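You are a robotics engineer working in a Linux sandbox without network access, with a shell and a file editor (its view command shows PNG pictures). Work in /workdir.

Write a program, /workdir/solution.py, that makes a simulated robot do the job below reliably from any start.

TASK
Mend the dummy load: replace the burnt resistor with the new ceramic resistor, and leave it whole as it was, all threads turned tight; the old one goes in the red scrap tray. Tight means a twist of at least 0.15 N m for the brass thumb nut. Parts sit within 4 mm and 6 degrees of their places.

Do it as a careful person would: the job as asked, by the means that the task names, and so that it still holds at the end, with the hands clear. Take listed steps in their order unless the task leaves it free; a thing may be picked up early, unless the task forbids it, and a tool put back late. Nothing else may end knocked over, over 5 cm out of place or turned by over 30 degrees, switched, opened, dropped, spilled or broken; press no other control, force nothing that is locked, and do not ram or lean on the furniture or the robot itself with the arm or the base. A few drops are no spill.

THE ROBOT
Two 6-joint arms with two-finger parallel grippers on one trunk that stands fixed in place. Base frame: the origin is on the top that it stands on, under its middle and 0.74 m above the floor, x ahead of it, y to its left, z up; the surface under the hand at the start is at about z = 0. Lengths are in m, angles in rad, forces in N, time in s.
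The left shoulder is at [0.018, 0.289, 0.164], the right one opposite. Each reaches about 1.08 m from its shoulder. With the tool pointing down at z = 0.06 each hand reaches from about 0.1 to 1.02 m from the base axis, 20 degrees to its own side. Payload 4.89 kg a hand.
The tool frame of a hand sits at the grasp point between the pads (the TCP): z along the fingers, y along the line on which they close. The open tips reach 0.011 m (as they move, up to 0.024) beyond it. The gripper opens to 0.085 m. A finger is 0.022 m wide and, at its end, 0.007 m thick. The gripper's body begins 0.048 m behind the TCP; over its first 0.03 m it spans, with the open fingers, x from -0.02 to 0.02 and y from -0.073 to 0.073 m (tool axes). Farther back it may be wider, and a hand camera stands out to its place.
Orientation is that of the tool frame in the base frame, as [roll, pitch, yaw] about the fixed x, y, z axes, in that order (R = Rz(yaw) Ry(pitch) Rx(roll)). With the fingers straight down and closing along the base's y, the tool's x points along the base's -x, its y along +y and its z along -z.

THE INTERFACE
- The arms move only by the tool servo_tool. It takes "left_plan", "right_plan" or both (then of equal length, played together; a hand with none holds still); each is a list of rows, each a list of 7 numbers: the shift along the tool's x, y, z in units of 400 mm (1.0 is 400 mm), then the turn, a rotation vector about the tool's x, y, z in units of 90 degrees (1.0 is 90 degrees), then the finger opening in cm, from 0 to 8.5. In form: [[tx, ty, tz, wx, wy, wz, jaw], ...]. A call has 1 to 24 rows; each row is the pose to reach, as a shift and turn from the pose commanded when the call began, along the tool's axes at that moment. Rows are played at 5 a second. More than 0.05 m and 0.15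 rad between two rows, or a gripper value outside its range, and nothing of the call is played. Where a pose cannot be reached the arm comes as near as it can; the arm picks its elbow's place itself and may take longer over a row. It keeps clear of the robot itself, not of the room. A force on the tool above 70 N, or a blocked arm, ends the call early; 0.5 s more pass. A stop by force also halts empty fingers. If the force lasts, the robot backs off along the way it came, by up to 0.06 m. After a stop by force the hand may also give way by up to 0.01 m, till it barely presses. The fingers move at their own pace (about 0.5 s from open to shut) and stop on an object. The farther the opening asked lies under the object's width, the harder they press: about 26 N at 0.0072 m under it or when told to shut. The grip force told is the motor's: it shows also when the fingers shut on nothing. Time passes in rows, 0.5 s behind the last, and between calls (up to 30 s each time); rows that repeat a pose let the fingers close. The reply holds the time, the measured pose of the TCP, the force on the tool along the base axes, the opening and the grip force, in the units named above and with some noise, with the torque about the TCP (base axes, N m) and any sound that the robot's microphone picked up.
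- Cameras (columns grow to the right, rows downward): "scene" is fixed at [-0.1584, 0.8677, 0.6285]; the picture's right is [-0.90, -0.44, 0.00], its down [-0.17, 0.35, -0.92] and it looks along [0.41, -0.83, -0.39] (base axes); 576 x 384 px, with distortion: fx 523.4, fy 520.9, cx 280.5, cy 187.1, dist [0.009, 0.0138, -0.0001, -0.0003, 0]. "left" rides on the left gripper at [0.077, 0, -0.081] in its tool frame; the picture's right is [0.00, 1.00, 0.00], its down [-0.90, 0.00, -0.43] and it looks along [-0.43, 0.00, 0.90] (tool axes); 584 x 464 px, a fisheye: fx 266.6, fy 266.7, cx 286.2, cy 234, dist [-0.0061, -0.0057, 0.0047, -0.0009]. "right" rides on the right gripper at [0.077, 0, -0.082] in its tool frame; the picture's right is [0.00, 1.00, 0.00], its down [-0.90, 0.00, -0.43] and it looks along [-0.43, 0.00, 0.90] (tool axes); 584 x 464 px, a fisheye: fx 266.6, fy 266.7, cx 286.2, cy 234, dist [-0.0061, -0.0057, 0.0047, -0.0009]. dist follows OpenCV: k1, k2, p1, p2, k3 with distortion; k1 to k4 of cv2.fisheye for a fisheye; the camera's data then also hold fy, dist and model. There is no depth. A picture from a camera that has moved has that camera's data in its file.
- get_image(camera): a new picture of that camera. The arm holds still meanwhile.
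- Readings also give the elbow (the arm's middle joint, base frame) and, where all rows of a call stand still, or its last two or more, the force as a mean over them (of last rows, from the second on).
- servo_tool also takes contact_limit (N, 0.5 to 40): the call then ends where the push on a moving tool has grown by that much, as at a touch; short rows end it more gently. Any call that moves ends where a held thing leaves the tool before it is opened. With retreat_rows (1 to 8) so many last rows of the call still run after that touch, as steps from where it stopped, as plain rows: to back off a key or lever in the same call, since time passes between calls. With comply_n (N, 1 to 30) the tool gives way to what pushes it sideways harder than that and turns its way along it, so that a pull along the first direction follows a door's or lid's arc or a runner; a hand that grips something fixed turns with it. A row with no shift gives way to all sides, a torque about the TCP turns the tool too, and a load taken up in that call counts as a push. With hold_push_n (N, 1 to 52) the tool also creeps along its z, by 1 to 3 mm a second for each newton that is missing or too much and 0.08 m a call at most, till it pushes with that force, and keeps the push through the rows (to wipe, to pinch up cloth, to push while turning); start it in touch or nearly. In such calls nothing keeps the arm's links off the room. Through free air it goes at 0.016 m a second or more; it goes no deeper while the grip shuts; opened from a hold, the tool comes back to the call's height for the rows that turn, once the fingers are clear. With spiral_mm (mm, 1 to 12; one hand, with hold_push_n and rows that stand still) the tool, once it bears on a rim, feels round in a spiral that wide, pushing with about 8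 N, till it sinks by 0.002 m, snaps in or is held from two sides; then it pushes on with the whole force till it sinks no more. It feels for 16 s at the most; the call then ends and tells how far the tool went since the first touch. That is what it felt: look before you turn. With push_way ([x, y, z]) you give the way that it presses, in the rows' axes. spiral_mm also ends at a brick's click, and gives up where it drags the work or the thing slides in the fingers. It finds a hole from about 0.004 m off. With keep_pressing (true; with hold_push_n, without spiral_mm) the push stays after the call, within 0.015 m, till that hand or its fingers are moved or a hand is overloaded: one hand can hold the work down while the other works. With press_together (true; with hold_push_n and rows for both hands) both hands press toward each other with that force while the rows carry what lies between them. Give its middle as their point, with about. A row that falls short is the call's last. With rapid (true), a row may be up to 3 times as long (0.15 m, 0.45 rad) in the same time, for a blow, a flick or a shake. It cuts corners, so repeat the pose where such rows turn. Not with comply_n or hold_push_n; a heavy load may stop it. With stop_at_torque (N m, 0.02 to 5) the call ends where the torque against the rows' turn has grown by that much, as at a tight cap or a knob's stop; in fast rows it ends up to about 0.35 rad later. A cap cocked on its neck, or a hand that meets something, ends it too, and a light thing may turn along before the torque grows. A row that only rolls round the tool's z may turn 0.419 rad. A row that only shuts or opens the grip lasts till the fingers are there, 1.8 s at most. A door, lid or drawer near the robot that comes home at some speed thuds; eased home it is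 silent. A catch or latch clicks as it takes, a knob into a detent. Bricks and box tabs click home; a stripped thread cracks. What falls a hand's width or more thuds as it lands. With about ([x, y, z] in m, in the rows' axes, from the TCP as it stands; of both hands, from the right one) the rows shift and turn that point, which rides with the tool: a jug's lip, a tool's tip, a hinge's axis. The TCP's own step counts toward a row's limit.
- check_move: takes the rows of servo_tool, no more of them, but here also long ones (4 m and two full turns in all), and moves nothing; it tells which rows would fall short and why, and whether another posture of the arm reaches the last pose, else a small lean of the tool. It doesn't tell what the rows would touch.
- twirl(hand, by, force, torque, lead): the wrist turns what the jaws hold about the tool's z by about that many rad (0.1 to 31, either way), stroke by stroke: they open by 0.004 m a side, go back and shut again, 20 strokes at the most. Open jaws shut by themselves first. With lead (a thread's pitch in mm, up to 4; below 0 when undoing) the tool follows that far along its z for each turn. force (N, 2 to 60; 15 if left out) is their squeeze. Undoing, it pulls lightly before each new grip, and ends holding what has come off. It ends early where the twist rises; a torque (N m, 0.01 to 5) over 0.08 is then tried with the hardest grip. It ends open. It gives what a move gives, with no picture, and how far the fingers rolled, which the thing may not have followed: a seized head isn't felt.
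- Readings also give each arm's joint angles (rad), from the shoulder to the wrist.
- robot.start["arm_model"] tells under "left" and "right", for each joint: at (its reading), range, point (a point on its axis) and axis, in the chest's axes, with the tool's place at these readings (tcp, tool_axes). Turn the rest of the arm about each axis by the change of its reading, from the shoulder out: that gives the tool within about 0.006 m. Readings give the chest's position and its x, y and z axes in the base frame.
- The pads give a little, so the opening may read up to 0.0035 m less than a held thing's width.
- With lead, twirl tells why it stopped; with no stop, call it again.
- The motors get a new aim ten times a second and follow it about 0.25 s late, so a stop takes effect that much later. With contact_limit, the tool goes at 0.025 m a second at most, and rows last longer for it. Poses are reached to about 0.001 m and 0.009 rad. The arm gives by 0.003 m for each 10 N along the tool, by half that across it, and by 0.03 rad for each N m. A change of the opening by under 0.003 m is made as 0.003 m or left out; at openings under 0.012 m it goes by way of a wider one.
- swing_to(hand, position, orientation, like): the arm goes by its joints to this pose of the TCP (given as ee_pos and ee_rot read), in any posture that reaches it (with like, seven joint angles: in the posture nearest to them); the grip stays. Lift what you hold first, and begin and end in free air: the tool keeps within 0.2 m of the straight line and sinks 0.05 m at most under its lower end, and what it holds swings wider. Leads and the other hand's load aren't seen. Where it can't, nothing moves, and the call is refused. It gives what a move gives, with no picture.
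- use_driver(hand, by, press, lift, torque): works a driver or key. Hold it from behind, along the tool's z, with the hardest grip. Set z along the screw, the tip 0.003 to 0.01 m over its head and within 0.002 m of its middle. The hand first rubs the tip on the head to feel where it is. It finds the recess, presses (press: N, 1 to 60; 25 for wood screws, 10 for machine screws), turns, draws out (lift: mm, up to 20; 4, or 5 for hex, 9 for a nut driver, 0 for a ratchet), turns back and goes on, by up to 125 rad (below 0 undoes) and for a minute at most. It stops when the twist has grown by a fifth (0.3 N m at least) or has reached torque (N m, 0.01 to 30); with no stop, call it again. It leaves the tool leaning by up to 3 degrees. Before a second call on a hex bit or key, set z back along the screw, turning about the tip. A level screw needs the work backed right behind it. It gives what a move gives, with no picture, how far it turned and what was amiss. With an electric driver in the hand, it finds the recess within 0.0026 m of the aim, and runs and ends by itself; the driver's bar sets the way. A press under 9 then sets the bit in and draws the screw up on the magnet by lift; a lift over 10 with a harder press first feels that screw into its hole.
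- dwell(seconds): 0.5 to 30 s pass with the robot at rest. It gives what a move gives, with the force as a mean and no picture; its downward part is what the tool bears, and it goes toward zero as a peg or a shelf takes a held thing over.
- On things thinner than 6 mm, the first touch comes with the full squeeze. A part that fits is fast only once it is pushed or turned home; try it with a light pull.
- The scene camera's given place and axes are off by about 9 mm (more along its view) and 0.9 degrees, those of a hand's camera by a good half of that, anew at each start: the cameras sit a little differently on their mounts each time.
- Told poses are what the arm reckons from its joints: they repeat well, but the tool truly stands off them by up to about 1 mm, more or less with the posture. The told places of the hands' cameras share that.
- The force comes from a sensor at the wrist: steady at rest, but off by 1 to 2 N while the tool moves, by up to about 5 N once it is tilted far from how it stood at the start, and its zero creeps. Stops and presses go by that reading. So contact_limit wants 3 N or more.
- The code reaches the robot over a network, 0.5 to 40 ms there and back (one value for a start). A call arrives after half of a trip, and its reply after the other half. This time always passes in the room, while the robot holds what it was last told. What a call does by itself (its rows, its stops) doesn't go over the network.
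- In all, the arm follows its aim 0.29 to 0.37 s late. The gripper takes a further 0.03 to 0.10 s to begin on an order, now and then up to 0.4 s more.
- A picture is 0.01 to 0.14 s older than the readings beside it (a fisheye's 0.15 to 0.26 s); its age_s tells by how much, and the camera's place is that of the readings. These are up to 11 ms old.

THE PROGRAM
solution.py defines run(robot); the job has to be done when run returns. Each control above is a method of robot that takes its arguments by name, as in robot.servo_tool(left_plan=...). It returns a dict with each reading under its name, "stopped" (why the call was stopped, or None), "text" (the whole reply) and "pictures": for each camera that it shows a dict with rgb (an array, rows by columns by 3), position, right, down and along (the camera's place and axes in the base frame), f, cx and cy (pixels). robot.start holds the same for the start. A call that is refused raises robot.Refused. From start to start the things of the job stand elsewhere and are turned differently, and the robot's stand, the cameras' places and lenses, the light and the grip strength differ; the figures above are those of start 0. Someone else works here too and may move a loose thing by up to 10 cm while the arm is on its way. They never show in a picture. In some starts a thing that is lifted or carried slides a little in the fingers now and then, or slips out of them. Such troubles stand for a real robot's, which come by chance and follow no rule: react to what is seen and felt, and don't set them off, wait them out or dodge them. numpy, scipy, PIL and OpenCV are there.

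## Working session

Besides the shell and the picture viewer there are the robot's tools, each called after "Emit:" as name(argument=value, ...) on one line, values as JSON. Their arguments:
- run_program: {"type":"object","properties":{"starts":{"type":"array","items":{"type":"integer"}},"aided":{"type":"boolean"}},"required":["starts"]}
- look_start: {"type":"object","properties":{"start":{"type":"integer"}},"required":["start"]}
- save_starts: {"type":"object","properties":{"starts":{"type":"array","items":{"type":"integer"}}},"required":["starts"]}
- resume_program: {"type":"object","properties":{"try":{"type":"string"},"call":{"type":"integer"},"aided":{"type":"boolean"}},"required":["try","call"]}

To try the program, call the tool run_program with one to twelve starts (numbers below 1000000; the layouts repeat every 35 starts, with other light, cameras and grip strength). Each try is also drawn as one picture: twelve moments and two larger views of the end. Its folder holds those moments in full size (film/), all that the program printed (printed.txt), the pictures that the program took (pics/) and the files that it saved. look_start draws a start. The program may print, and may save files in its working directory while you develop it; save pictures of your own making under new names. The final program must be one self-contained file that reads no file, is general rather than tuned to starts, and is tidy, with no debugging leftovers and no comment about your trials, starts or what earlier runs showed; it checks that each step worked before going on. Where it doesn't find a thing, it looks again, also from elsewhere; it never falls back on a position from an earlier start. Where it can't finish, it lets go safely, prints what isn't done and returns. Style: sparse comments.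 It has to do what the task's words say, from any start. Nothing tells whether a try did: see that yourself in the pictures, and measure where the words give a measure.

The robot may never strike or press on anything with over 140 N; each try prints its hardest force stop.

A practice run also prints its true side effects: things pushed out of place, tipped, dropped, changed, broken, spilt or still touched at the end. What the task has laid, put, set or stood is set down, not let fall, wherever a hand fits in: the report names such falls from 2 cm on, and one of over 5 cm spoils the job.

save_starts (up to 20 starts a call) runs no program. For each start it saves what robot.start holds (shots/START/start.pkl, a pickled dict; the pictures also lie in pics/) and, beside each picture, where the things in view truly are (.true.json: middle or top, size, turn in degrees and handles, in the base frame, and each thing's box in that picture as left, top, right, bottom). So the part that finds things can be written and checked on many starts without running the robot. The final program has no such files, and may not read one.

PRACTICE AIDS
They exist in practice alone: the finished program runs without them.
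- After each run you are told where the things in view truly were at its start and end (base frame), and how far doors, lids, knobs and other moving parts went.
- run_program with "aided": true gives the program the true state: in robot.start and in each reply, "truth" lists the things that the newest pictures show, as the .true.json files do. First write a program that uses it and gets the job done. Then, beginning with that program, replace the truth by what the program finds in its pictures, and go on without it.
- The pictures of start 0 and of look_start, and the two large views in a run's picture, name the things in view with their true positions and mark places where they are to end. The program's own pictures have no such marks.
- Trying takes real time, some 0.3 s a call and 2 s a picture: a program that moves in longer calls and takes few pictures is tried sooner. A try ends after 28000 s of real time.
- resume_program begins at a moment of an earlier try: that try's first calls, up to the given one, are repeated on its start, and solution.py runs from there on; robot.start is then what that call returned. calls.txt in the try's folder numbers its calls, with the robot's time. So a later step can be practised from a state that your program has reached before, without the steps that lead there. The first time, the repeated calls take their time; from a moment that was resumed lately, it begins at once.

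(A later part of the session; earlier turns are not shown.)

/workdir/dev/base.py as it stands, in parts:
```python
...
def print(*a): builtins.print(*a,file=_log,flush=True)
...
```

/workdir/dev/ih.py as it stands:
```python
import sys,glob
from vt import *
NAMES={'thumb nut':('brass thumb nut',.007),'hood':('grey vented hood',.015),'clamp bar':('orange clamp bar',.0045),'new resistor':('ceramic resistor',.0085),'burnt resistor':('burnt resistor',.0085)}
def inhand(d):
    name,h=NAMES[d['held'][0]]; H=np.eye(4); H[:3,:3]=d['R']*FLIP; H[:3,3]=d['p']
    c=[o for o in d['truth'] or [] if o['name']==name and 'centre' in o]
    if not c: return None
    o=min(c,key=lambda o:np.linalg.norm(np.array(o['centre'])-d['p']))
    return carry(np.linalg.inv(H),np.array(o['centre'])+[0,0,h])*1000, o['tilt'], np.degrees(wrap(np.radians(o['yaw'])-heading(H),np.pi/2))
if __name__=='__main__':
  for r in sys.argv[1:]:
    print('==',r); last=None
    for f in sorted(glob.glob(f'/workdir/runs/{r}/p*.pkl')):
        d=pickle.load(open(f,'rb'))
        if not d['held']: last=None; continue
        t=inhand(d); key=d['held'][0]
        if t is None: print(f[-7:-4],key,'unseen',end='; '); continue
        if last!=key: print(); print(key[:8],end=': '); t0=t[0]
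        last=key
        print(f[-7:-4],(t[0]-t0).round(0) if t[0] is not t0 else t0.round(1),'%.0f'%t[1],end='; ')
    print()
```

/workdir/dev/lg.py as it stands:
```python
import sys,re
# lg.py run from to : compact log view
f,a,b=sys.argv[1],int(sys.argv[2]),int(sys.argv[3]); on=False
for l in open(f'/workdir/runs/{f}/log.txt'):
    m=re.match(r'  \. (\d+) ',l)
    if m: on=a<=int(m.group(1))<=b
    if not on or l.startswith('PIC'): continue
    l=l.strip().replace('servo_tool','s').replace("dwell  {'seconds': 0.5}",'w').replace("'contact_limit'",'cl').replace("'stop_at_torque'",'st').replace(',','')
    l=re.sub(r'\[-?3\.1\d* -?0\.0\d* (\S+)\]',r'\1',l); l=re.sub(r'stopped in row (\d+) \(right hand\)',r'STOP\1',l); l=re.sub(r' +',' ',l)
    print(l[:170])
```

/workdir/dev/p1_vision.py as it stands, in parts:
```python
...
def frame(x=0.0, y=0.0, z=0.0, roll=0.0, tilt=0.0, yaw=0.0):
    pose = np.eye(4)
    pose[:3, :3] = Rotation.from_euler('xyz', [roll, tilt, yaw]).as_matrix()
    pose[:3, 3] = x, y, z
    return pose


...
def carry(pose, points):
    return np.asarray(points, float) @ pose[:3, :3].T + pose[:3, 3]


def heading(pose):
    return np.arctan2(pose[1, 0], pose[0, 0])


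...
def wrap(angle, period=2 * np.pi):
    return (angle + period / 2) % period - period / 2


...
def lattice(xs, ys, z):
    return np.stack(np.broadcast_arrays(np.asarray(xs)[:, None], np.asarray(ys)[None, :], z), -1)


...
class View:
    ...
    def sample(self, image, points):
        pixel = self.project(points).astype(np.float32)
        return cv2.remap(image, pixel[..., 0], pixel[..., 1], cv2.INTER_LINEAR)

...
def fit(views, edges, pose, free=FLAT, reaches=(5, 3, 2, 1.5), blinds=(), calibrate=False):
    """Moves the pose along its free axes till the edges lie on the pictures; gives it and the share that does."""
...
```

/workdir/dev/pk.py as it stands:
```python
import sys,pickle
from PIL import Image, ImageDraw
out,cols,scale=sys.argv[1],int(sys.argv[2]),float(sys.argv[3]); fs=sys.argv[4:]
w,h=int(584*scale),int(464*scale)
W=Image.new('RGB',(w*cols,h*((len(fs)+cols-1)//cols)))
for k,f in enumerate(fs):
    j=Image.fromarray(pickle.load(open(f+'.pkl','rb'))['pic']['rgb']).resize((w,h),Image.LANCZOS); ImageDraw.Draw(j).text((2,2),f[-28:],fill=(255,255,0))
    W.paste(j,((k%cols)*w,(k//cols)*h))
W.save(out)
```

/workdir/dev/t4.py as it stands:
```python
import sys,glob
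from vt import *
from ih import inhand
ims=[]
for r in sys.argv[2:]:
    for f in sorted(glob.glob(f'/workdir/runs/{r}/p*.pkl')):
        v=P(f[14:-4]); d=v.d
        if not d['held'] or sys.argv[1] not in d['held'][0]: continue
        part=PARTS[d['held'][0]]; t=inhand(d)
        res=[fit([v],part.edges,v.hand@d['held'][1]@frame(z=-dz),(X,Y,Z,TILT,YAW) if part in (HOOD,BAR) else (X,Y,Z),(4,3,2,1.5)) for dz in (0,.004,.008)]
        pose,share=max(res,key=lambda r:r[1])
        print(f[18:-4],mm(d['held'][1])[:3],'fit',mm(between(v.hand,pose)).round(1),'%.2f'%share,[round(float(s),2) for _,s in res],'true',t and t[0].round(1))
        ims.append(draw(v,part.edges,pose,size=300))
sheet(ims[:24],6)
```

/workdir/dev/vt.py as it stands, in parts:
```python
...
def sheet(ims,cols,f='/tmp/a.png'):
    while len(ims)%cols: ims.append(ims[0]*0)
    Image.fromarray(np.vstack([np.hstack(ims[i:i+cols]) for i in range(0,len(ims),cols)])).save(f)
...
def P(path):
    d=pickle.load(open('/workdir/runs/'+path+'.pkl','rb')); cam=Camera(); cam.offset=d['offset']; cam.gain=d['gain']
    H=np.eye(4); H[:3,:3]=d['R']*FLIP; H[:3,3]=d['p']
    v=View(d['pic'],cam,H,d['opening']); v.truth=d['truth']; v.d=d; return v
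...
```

View /tmp/a.png

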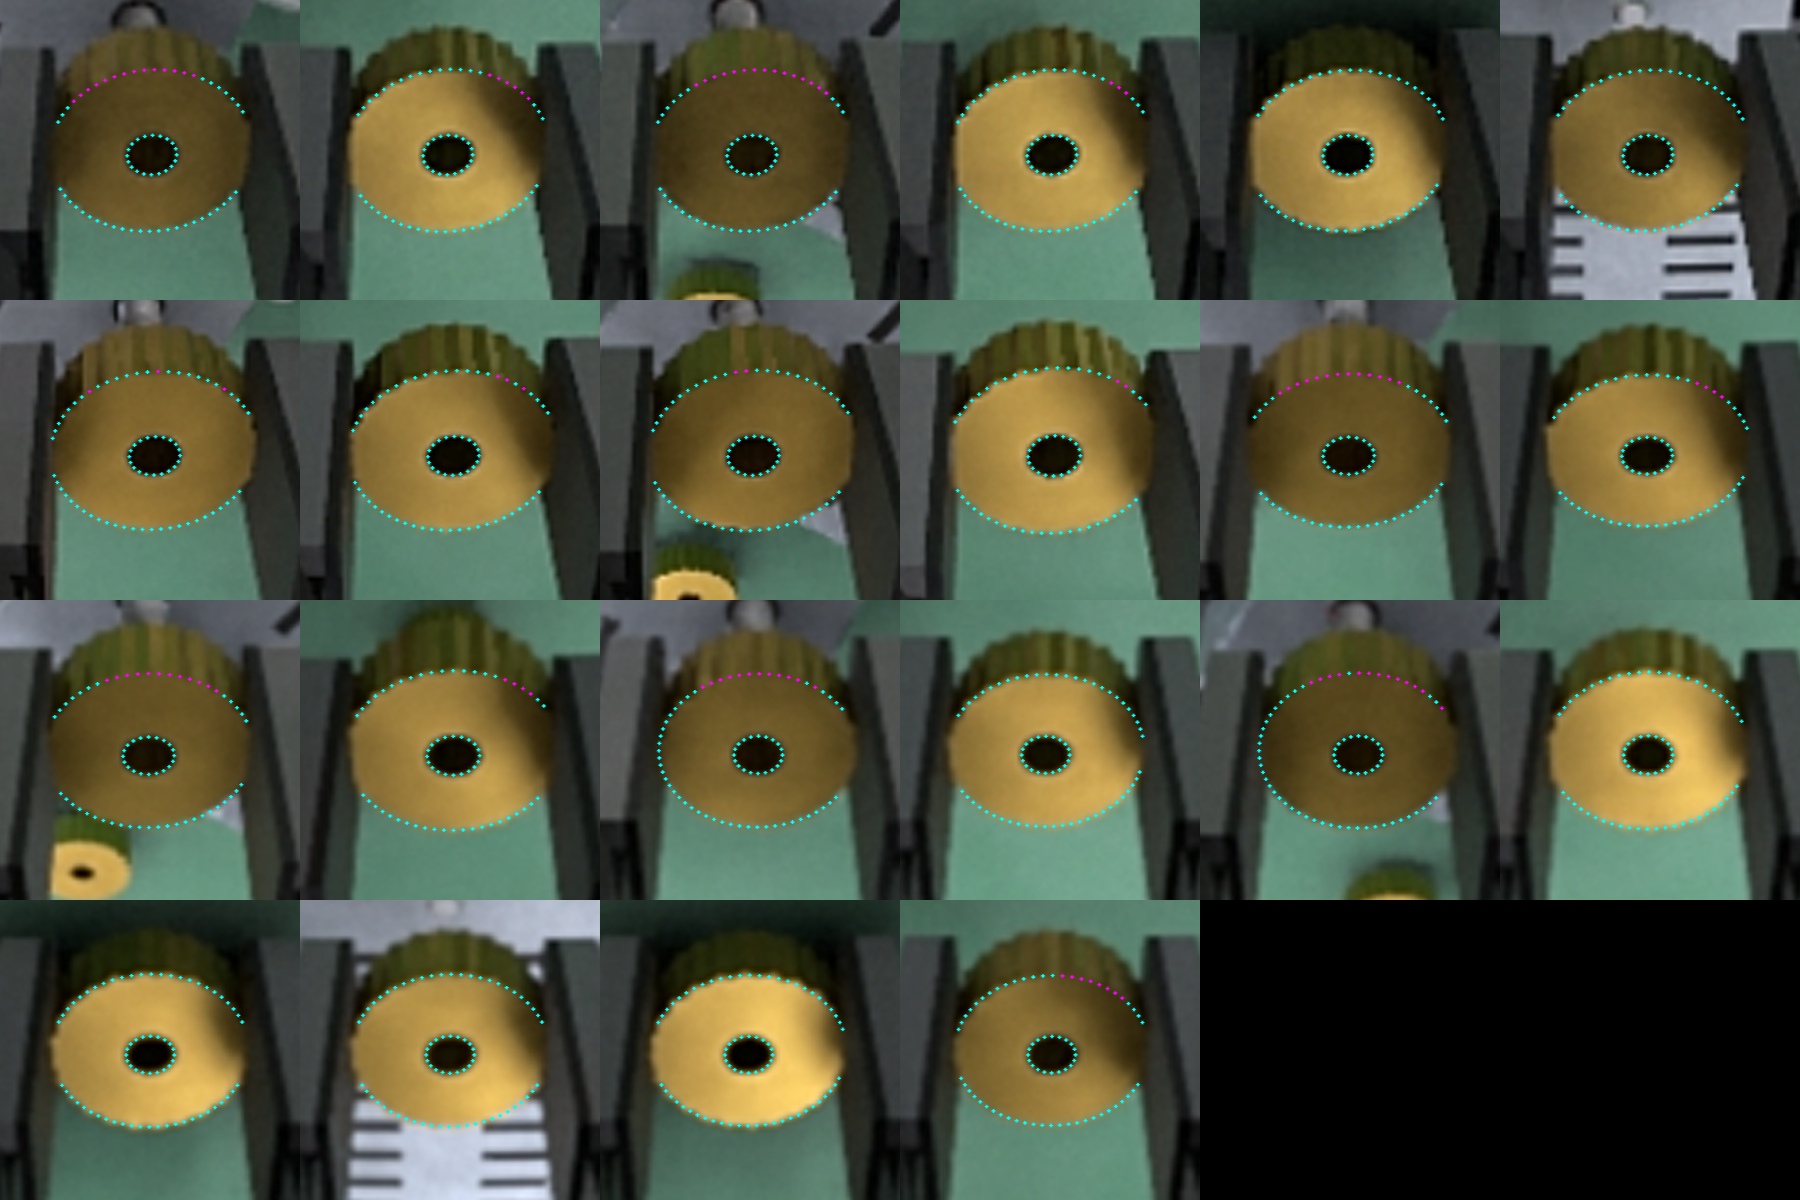

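```bash
cd /workdir/dev && python t4.py resistor 020_start{0,1,14,21,30} | cut -c1-130 | sed 's/   */ /g'
```

```text
start0/p025 [ 0.31 0. -12.31] fit [ 0.3 0. -12.3 0. 0. 0. ] 0.00 [0.0, 0.0, 0.0] true [ 1.6 0.6 -12.1]
start0/p026 [ 0.31 0. -12.31] fit [ 3.1 0.8 -16.5 0. 0. 0. ] 0.90 [0.62, 0.9, 0.0] true [ 1.7 -0.1 -13. ]
start0/p027 [ 0.31 0. -12.31] fit [ 0.2 -0. -12.4 -0. 0. -0. ] 0.50 [0.5, 0.34, 0.33] true [ 1.8 0.5 -12.7]
start0/p029 [ 0.13 0. -12.41] fit [ 2.7 3. -15.9 -0. 0.1 -0. ] 0.73 [0.73, 0.63, 0.0] true [ 1.7 0.1 -12.2]
start0/p030 [ 0.13 0. -12.41] fit [ 0.9 -3.3 -12.6 0. 0.1 -0. ] 0.63 [0.63, 0.0, 0.0] true [ 1.6 0.3 -12.5]
start0/p031 [ 0.13 0. -12.41] fit [ 0.3 0.3 -12.6 0. 0.1 -0. ] 0.61 [0.61, 0.61, 0.0] true [ 1.9 0.3 -12.9]
start1/p025 [ 0.27 0. -12.5 ] fit [ 0.3 -0. -12.5 0. 0.2 -0. ] 0.00 [0.0, 0.0, 0.0] true [ 0.9 -0.3 -12.2]
start1/p026 [ 0.27 0. -12.5 ] fit [ 4.6 0.8 -18.3 0. 0.2 0. ] 0.83 [0.51, 0.83, 0.0] true [ 0.5 -0.6 -12.8]
start1/p027 [ 0.27 0. -12.5 ] fit [ -1.9 10. -11.2 -0. 0.2 0. ] 0.33 [0.32, 0.33, 0.0] true [ 0.3 -0.3 -12.5]
start1/p029 [ 0. 0. -12.] fit [ 2.5 3. -15.6 -0. 0.1 -0. ] 0.78 [0.6, 0.78, 0.0] true [ 0.1 -0.2 -11.7]
start1/p030 [ 0. 0. -12.] fit [ -3.2 -3.2 -10.5 -0. 0.1 0. ] 0.54 [0.54, 0.53, 0.53] true [ -0.1 -0.3 -16.5]
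start1/p031 [ 0. 0. -12.] fit [ -0. 3.9 -15.9 -0. 0.1 0. ] 0.68 [0.68, 0.62, 0.44] true [ 0. -0. -16.1]
start14/p025 [ -0.09 0. -12.23] fit [ -0.1 0. -12.2 0. 0. -0. ] 0.00 [0.0, 0.0, 0.0] true [ 1.8 -0.4 -12. ]
start14/p026 [ -0.09 0. -12.23] fit [ 3.1 -4.3 -15.7 -0. 0. 0. ] 0.65 [0.65, 0.0, 0.0] true [ 1.4 -0.1 -12.6]
start14/p027 [ -0.09 0. -12.23] fit [ 4.6 1.4 -16.9 -0. 0. 0. ] 0.51 [0.51, 0.0, 0.0] true [ 1. 0.1 -12.3]
start14/p030 [ 0.36 0. -11.73] fit [ 0.4 0. -11.7 0. -0. -90. ] 0.00 [0.0, 0.0, 0.0] true [ -0.2 0.3 -12.5]
start14/p031 [ 0.36 0. -11.73] fit [ -1.5 0.7 -10.8 0. -0. -90. ] 0.97 [0.94, 0.94, 0.97] true [ 0.7 0. -12.3]
start14/p033 [ -0.09 0. -12.53] fit [ 2.5 -13.6 -15.7 -0. 0.1 -0. ] 0.62 [0.62, 0.0, 0.0] true [ 1.1 -0.2 -12.3]
start14/p034 [ -0.09 0. -12.53] fit [-2. 4.2 -9.3 -0. 0.1 0. ] 0.62 [0.62, 0.41, 0.0] true [ 0.5 0.4 -12.4]
start14/p035 [ -0.09 0. -12.53] fit [ -2.4 -4.2 -11.1 -0. 0.1 -0. ] 0.52 [0.52, 0.47, 0.0] true [ 0.4 -0.5 -13. ]
start21/p025 [ 0. 0. -12.13] fit [ 0. 0. -12.1 -0. -0.1 -0. ] 0.00 [0.0, 0.0, 0.0] true [ 0.8 0. -12.2]
start21/p026 [ 0. 0. -12.13] fit [ 4.4 0.5 -18.8 0. -0.1 -0. ] 0.88 [0.6, 0.88, 0.0] true [ 0.9 0. -13.6]
start21/p027 [ 0. 0. -12.13] fit [ -0. 0.8 -12.5 -0. -0.1 -0. ] 0.49 [0.49, 0.35, 0.34] true [ 1.5 0.4 -14.3]
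start21/p029 [ -0.08 0. -12.83] fit [ 1.5 -4.1 -15.4 0. -0.1 0. ] 0.39 [0.39, 0.34, 0.0] true [ -0.6 -0.1 -12.9]
start21/p030 [ -0.08 0. -12.83] fit [ -0.2 0.4 -14.1 0. -0.1 -0. ] 0.68 [0.68, 0.59, 0.0] true [ -0.6 -0.1 -13.7]
start21/p031 [ -0.08 0. -12.83] fit [ -0.8 3.2 -13.8 0. -0.1 0. ] 0.61 [0.61, 0.47, 0.0] true [ -0.7 -0.5 -13.4]
start30/p025 [ 0.12 0. -11.95] fit [ 0.1 0. -12. -0. 0.2 -0. ] 0.00 [0.0, 0.0, 0.0] true [ 0.6 -0.4 -11.5]
start30/p026 [ 0.12 0. -11.95] fit [ 4. 0.6 -16.9 -0. 0.2 -0. ] 0.76 [0.58, 0.76, 0.0] true [ 0.5 -0.3 -12.3]
start30/p027 [ 0.12 0. -11.95] fit [ 4. 32.2 -14. 0. 0.2 -0. ] 0.00 [0.0, 0.0, 0.0] true [ 0.4 -0.3 -11.7]
start30/p029 [ -0.16 0. -11.75] fit [ 1.9 -8.6 -14.3 0. 0. -0. ] 0.36 [0.36, 0.36, 0.0] true [ -0.3 0. -11.3]
start30/p030 [ -0.16 0. -11.75] fit [ 0.4 -3.3 -14.5 0. 0. -0. ] 0.57 [0.44, 0.57, 0.0] true [ -0.8 -0.5 -11.5]
start30/p031 [ -0.16 0. -11.75] fit [ -0.8 -0.9 -16.2 0. 0. 0. ] 0.39 [0.0, 0.39, 0.39] true [ -0.9 -0.3 -12.3]
```

View /tmp/a.png

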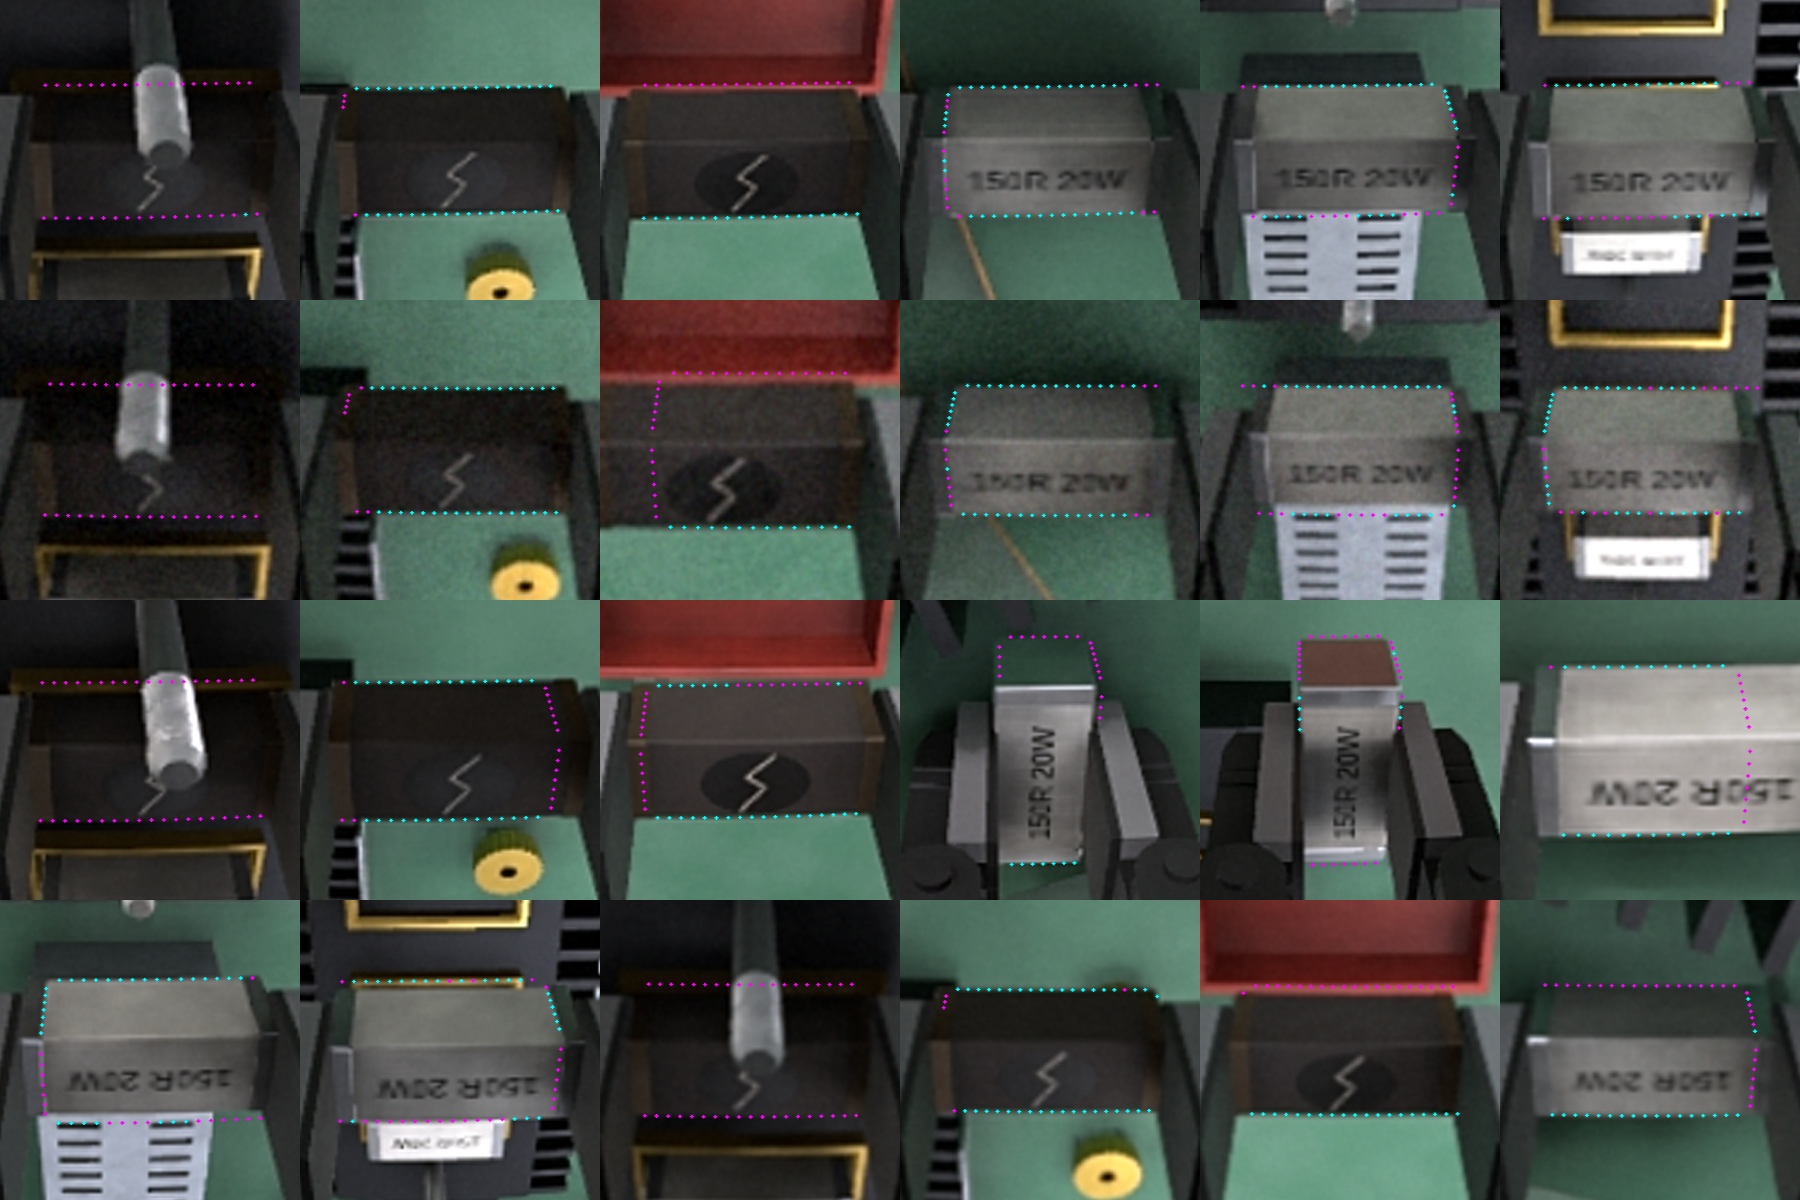

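```bash
cd /workdir/runs && awk '/STEP putting the hood/{f=1} f' 020_start14/log.txt | grep -E '^(  fit|PIC)' | cut -c1-110 | head -12; python ../dev/pk.py /tmp/a.png 3 0.8 020_start14/p041 020_start14/p042 020_start31/p028 020_start9/p016 020_start31/p020 020_start31/p024
```

```text
PIC 40 [('ceramic r', [0.33, 0.117, 0.051], -90.0, 0), ('ceramic r', [0.33, 0.079, 0.051], -90.0, 0), ('cerami
  fit 192 [329.   78.5  10.3   0.    0.   90.2] -> [329.1  78.5  10.3   0.    0.   90.2] 1.0 
PIC 41 [('ceramic r', [0.329, 0.041, 0.051], -90.0, 0), ('grey vent', [0.329, 0.273, 0.025], -90.0, 0), ('bras
  fit 716 [324.1 290.3  40.3   0.    0.   80. ] -> [328.9 287.7  40.3   0.    0.   90.2] 0.66 
PIC 42 [('ceramic r', [0.329, 0.041, 0.051], -90.0, 0), ('grey vent', [0.329, 0.273, 0.025], -90.0, 0), ('bras
  fit 716 [327.2 296.4  40.3   0.    0.   75. ] -> [326.9 299.5  40.3   0.    0.   75.9] 0.13 
PIC 43 [('ceramic r', [0.33, 0.117, 0.051], -90.0, 0), ('ceramic r', [0.33, 0.079, 0.051], -90.0, 0), ('cerami
PIC 44 [('ceramic r', [0.329, 0.041, 0.051], -90.0, 0), ('orange cl', [0.329, 0.079, 0.064], -90.0, 0), ('grey
  fit 716 [322.3 289.3  40.3   0.    0.   75. ] -> [325.7 291.9  40.3   0.    0.   76.4] 0.14 
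PIC 45 [('ceramic r', [0.33, 0.117, 0.051], -90.0, 0), ('ceramic r', [0.33, 0.079, 0.051], -90.0, 0), ('cerami
  fit 716 [512.9 141.5  40.3   0.    0.   95. ] -> [517.4 140.3  40.3   0.    0.   87.8] 0.29 
PIC 46 [('ceramic r', [0.33, 0.079, 0.051], -90.0, 0), ('ceramic r', [0.329, 0.041, 0.051], -90.0, 0), ('orang
```

View /tmp/a.png

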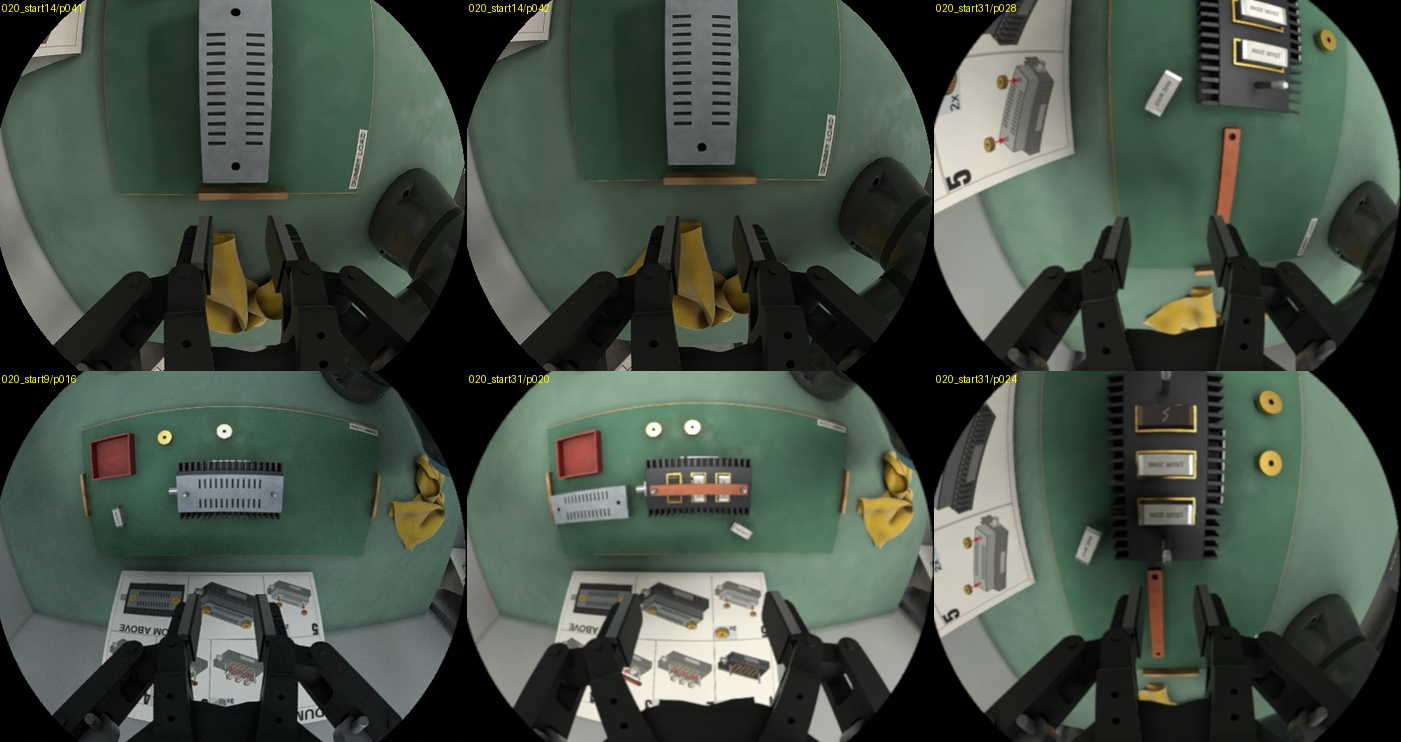

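```bash
cd /workdir/dev
cat >> p1_vision.py <<'E'


def imprint(view, pose, margin=0.0):
    """The print on a resistor's top face, with the shading taken out."""
    xs, ys = (np.arange(-half - margin, half + margin, 0.0004) for half in (0.0036, 0.0148))
    patch = np.log(view.sample(view.rgb.mean(2), carry(pose, lattice(xs, ys, 0.0))) + 5)
    return patch - cv2.GaussianBlur(patch, (0, 0), 4)


def likeness(view, pose, sample, margin=0.0):
    return cv2.matchTemplate(imprint(view, pose, margin), sample, cv2.TM_CCOEFF_NORMED).max()
E
cat > t5.py <<'E'
import sys,glob
from vt import *
from ih import inhand
ims=[]
for r in sys.argv[1:]:
    fs=sorted(glob.glob(f'/workdir/runs/{r}/p*.pkl')); vs=[P(f[14:-4]) for f in fs]
    k=[i for i,v in enumerate(vs) if v.d['held'] and v.d['held'][0]=='burnt resistor'][0]
    v=vs[k-1]; T=[imprint(v,v.d['load']@frame(x,0,.049)) for x in (0,.038)]
    row=list(T)
    print(r); own=None
    for v in vs:
        d=v.d
        if not d['held'] or d['held'][0]!='new resistor' or abs(heading(d['held'][1]))>1 and abs(heading(d['held'][1]))<2: continue
        pose=v.hand@d['held'][1]
        if own is None:
            own=imprint(v,pose); row.append(own)
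            t=[o['yaw'] for o in d['truth'] if o['name']=='ceramic resistor' and o['centre'][2]<.03]
            print(' flip',[[round(float(likeness(v,pose@frame(yaw=a),s,.002)),2) for a in (0,np.pi)] for s in T],'true flipped',abs(wrap(np.radians(t[0])+np.pi-heading(pose)))>1.5)
        zs=np.arange(-.012,.003,.0005); sc=[likeness(v,pose@frame(z=z),own) for z in zs]
        print('  dz',round(zs[np.argmax(sc)]*1000,1),round(float(max(sc)),2),'true',inhand(d)[0].round(1))
    ims+= [cv2.resize(np.clip(128+400*t.T,0,255).astype(np.uint8),None,fx=4,fy=4) for t in row]
sheet(ims,len(ims))
E
python t5.py 020_start{0,1,14,21,30}
```

```text
020_start0
 flip [[0.49, 0.81], [0.46, 0.83]] true flipped True
  dz 0.0 1.0 true [  1.7   0.1 -12.2]
  dz 0.5 0.89 true [  1.6   0.3 -12.5]
  dz 0.5 0.88 true [  1.9   0.3 -12.9]
020_start1
 flip [[0.5, 0.87], [0.51, 0.88]] true flipped True
  dz 0.0 1.0 true [  0.1  -0.2 -11.7]
  dz -4.5 0.82 true [ -0.1  -0.3 -16.5]
  dz -4.0 0.86 true [  0.   -0.  -16.1]
020_start14
 flip [[0.88, 0.42], [0.88, 0.41]] true flipped False
  dz 0.0 1.0 true [  1.1  -0.2 -12.3]
  dz -8.5 0.34 true [  0.5   0.4 -12.4]
  dz -9.0 0.35 true [  0.4  -0.5 -13. ]
020_start21
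 flip [[0.89, 0.56], [0.84, 0.54]] true flipped False
  dz 0.0 1.0 true [ -0.6  -0.1 -12.9]
  dz -1.0 0.66 true [ -0.6  -0.1 -13.7]
  dz -1.5 0.64 true [ -0.7  -0.5 -13.4]
020_start30
 flip [[0.56, 0.87], [0.6, 0.89]] true flipped True
  dz 0.0 1.0 true [ -0.3   0.  -11.3]
  dz -1.5 0.9 true [ -0.8  -0.5 -11.5]
  dz -1.5 0.81 true [ -0.9  -0.3 -12.3]
```

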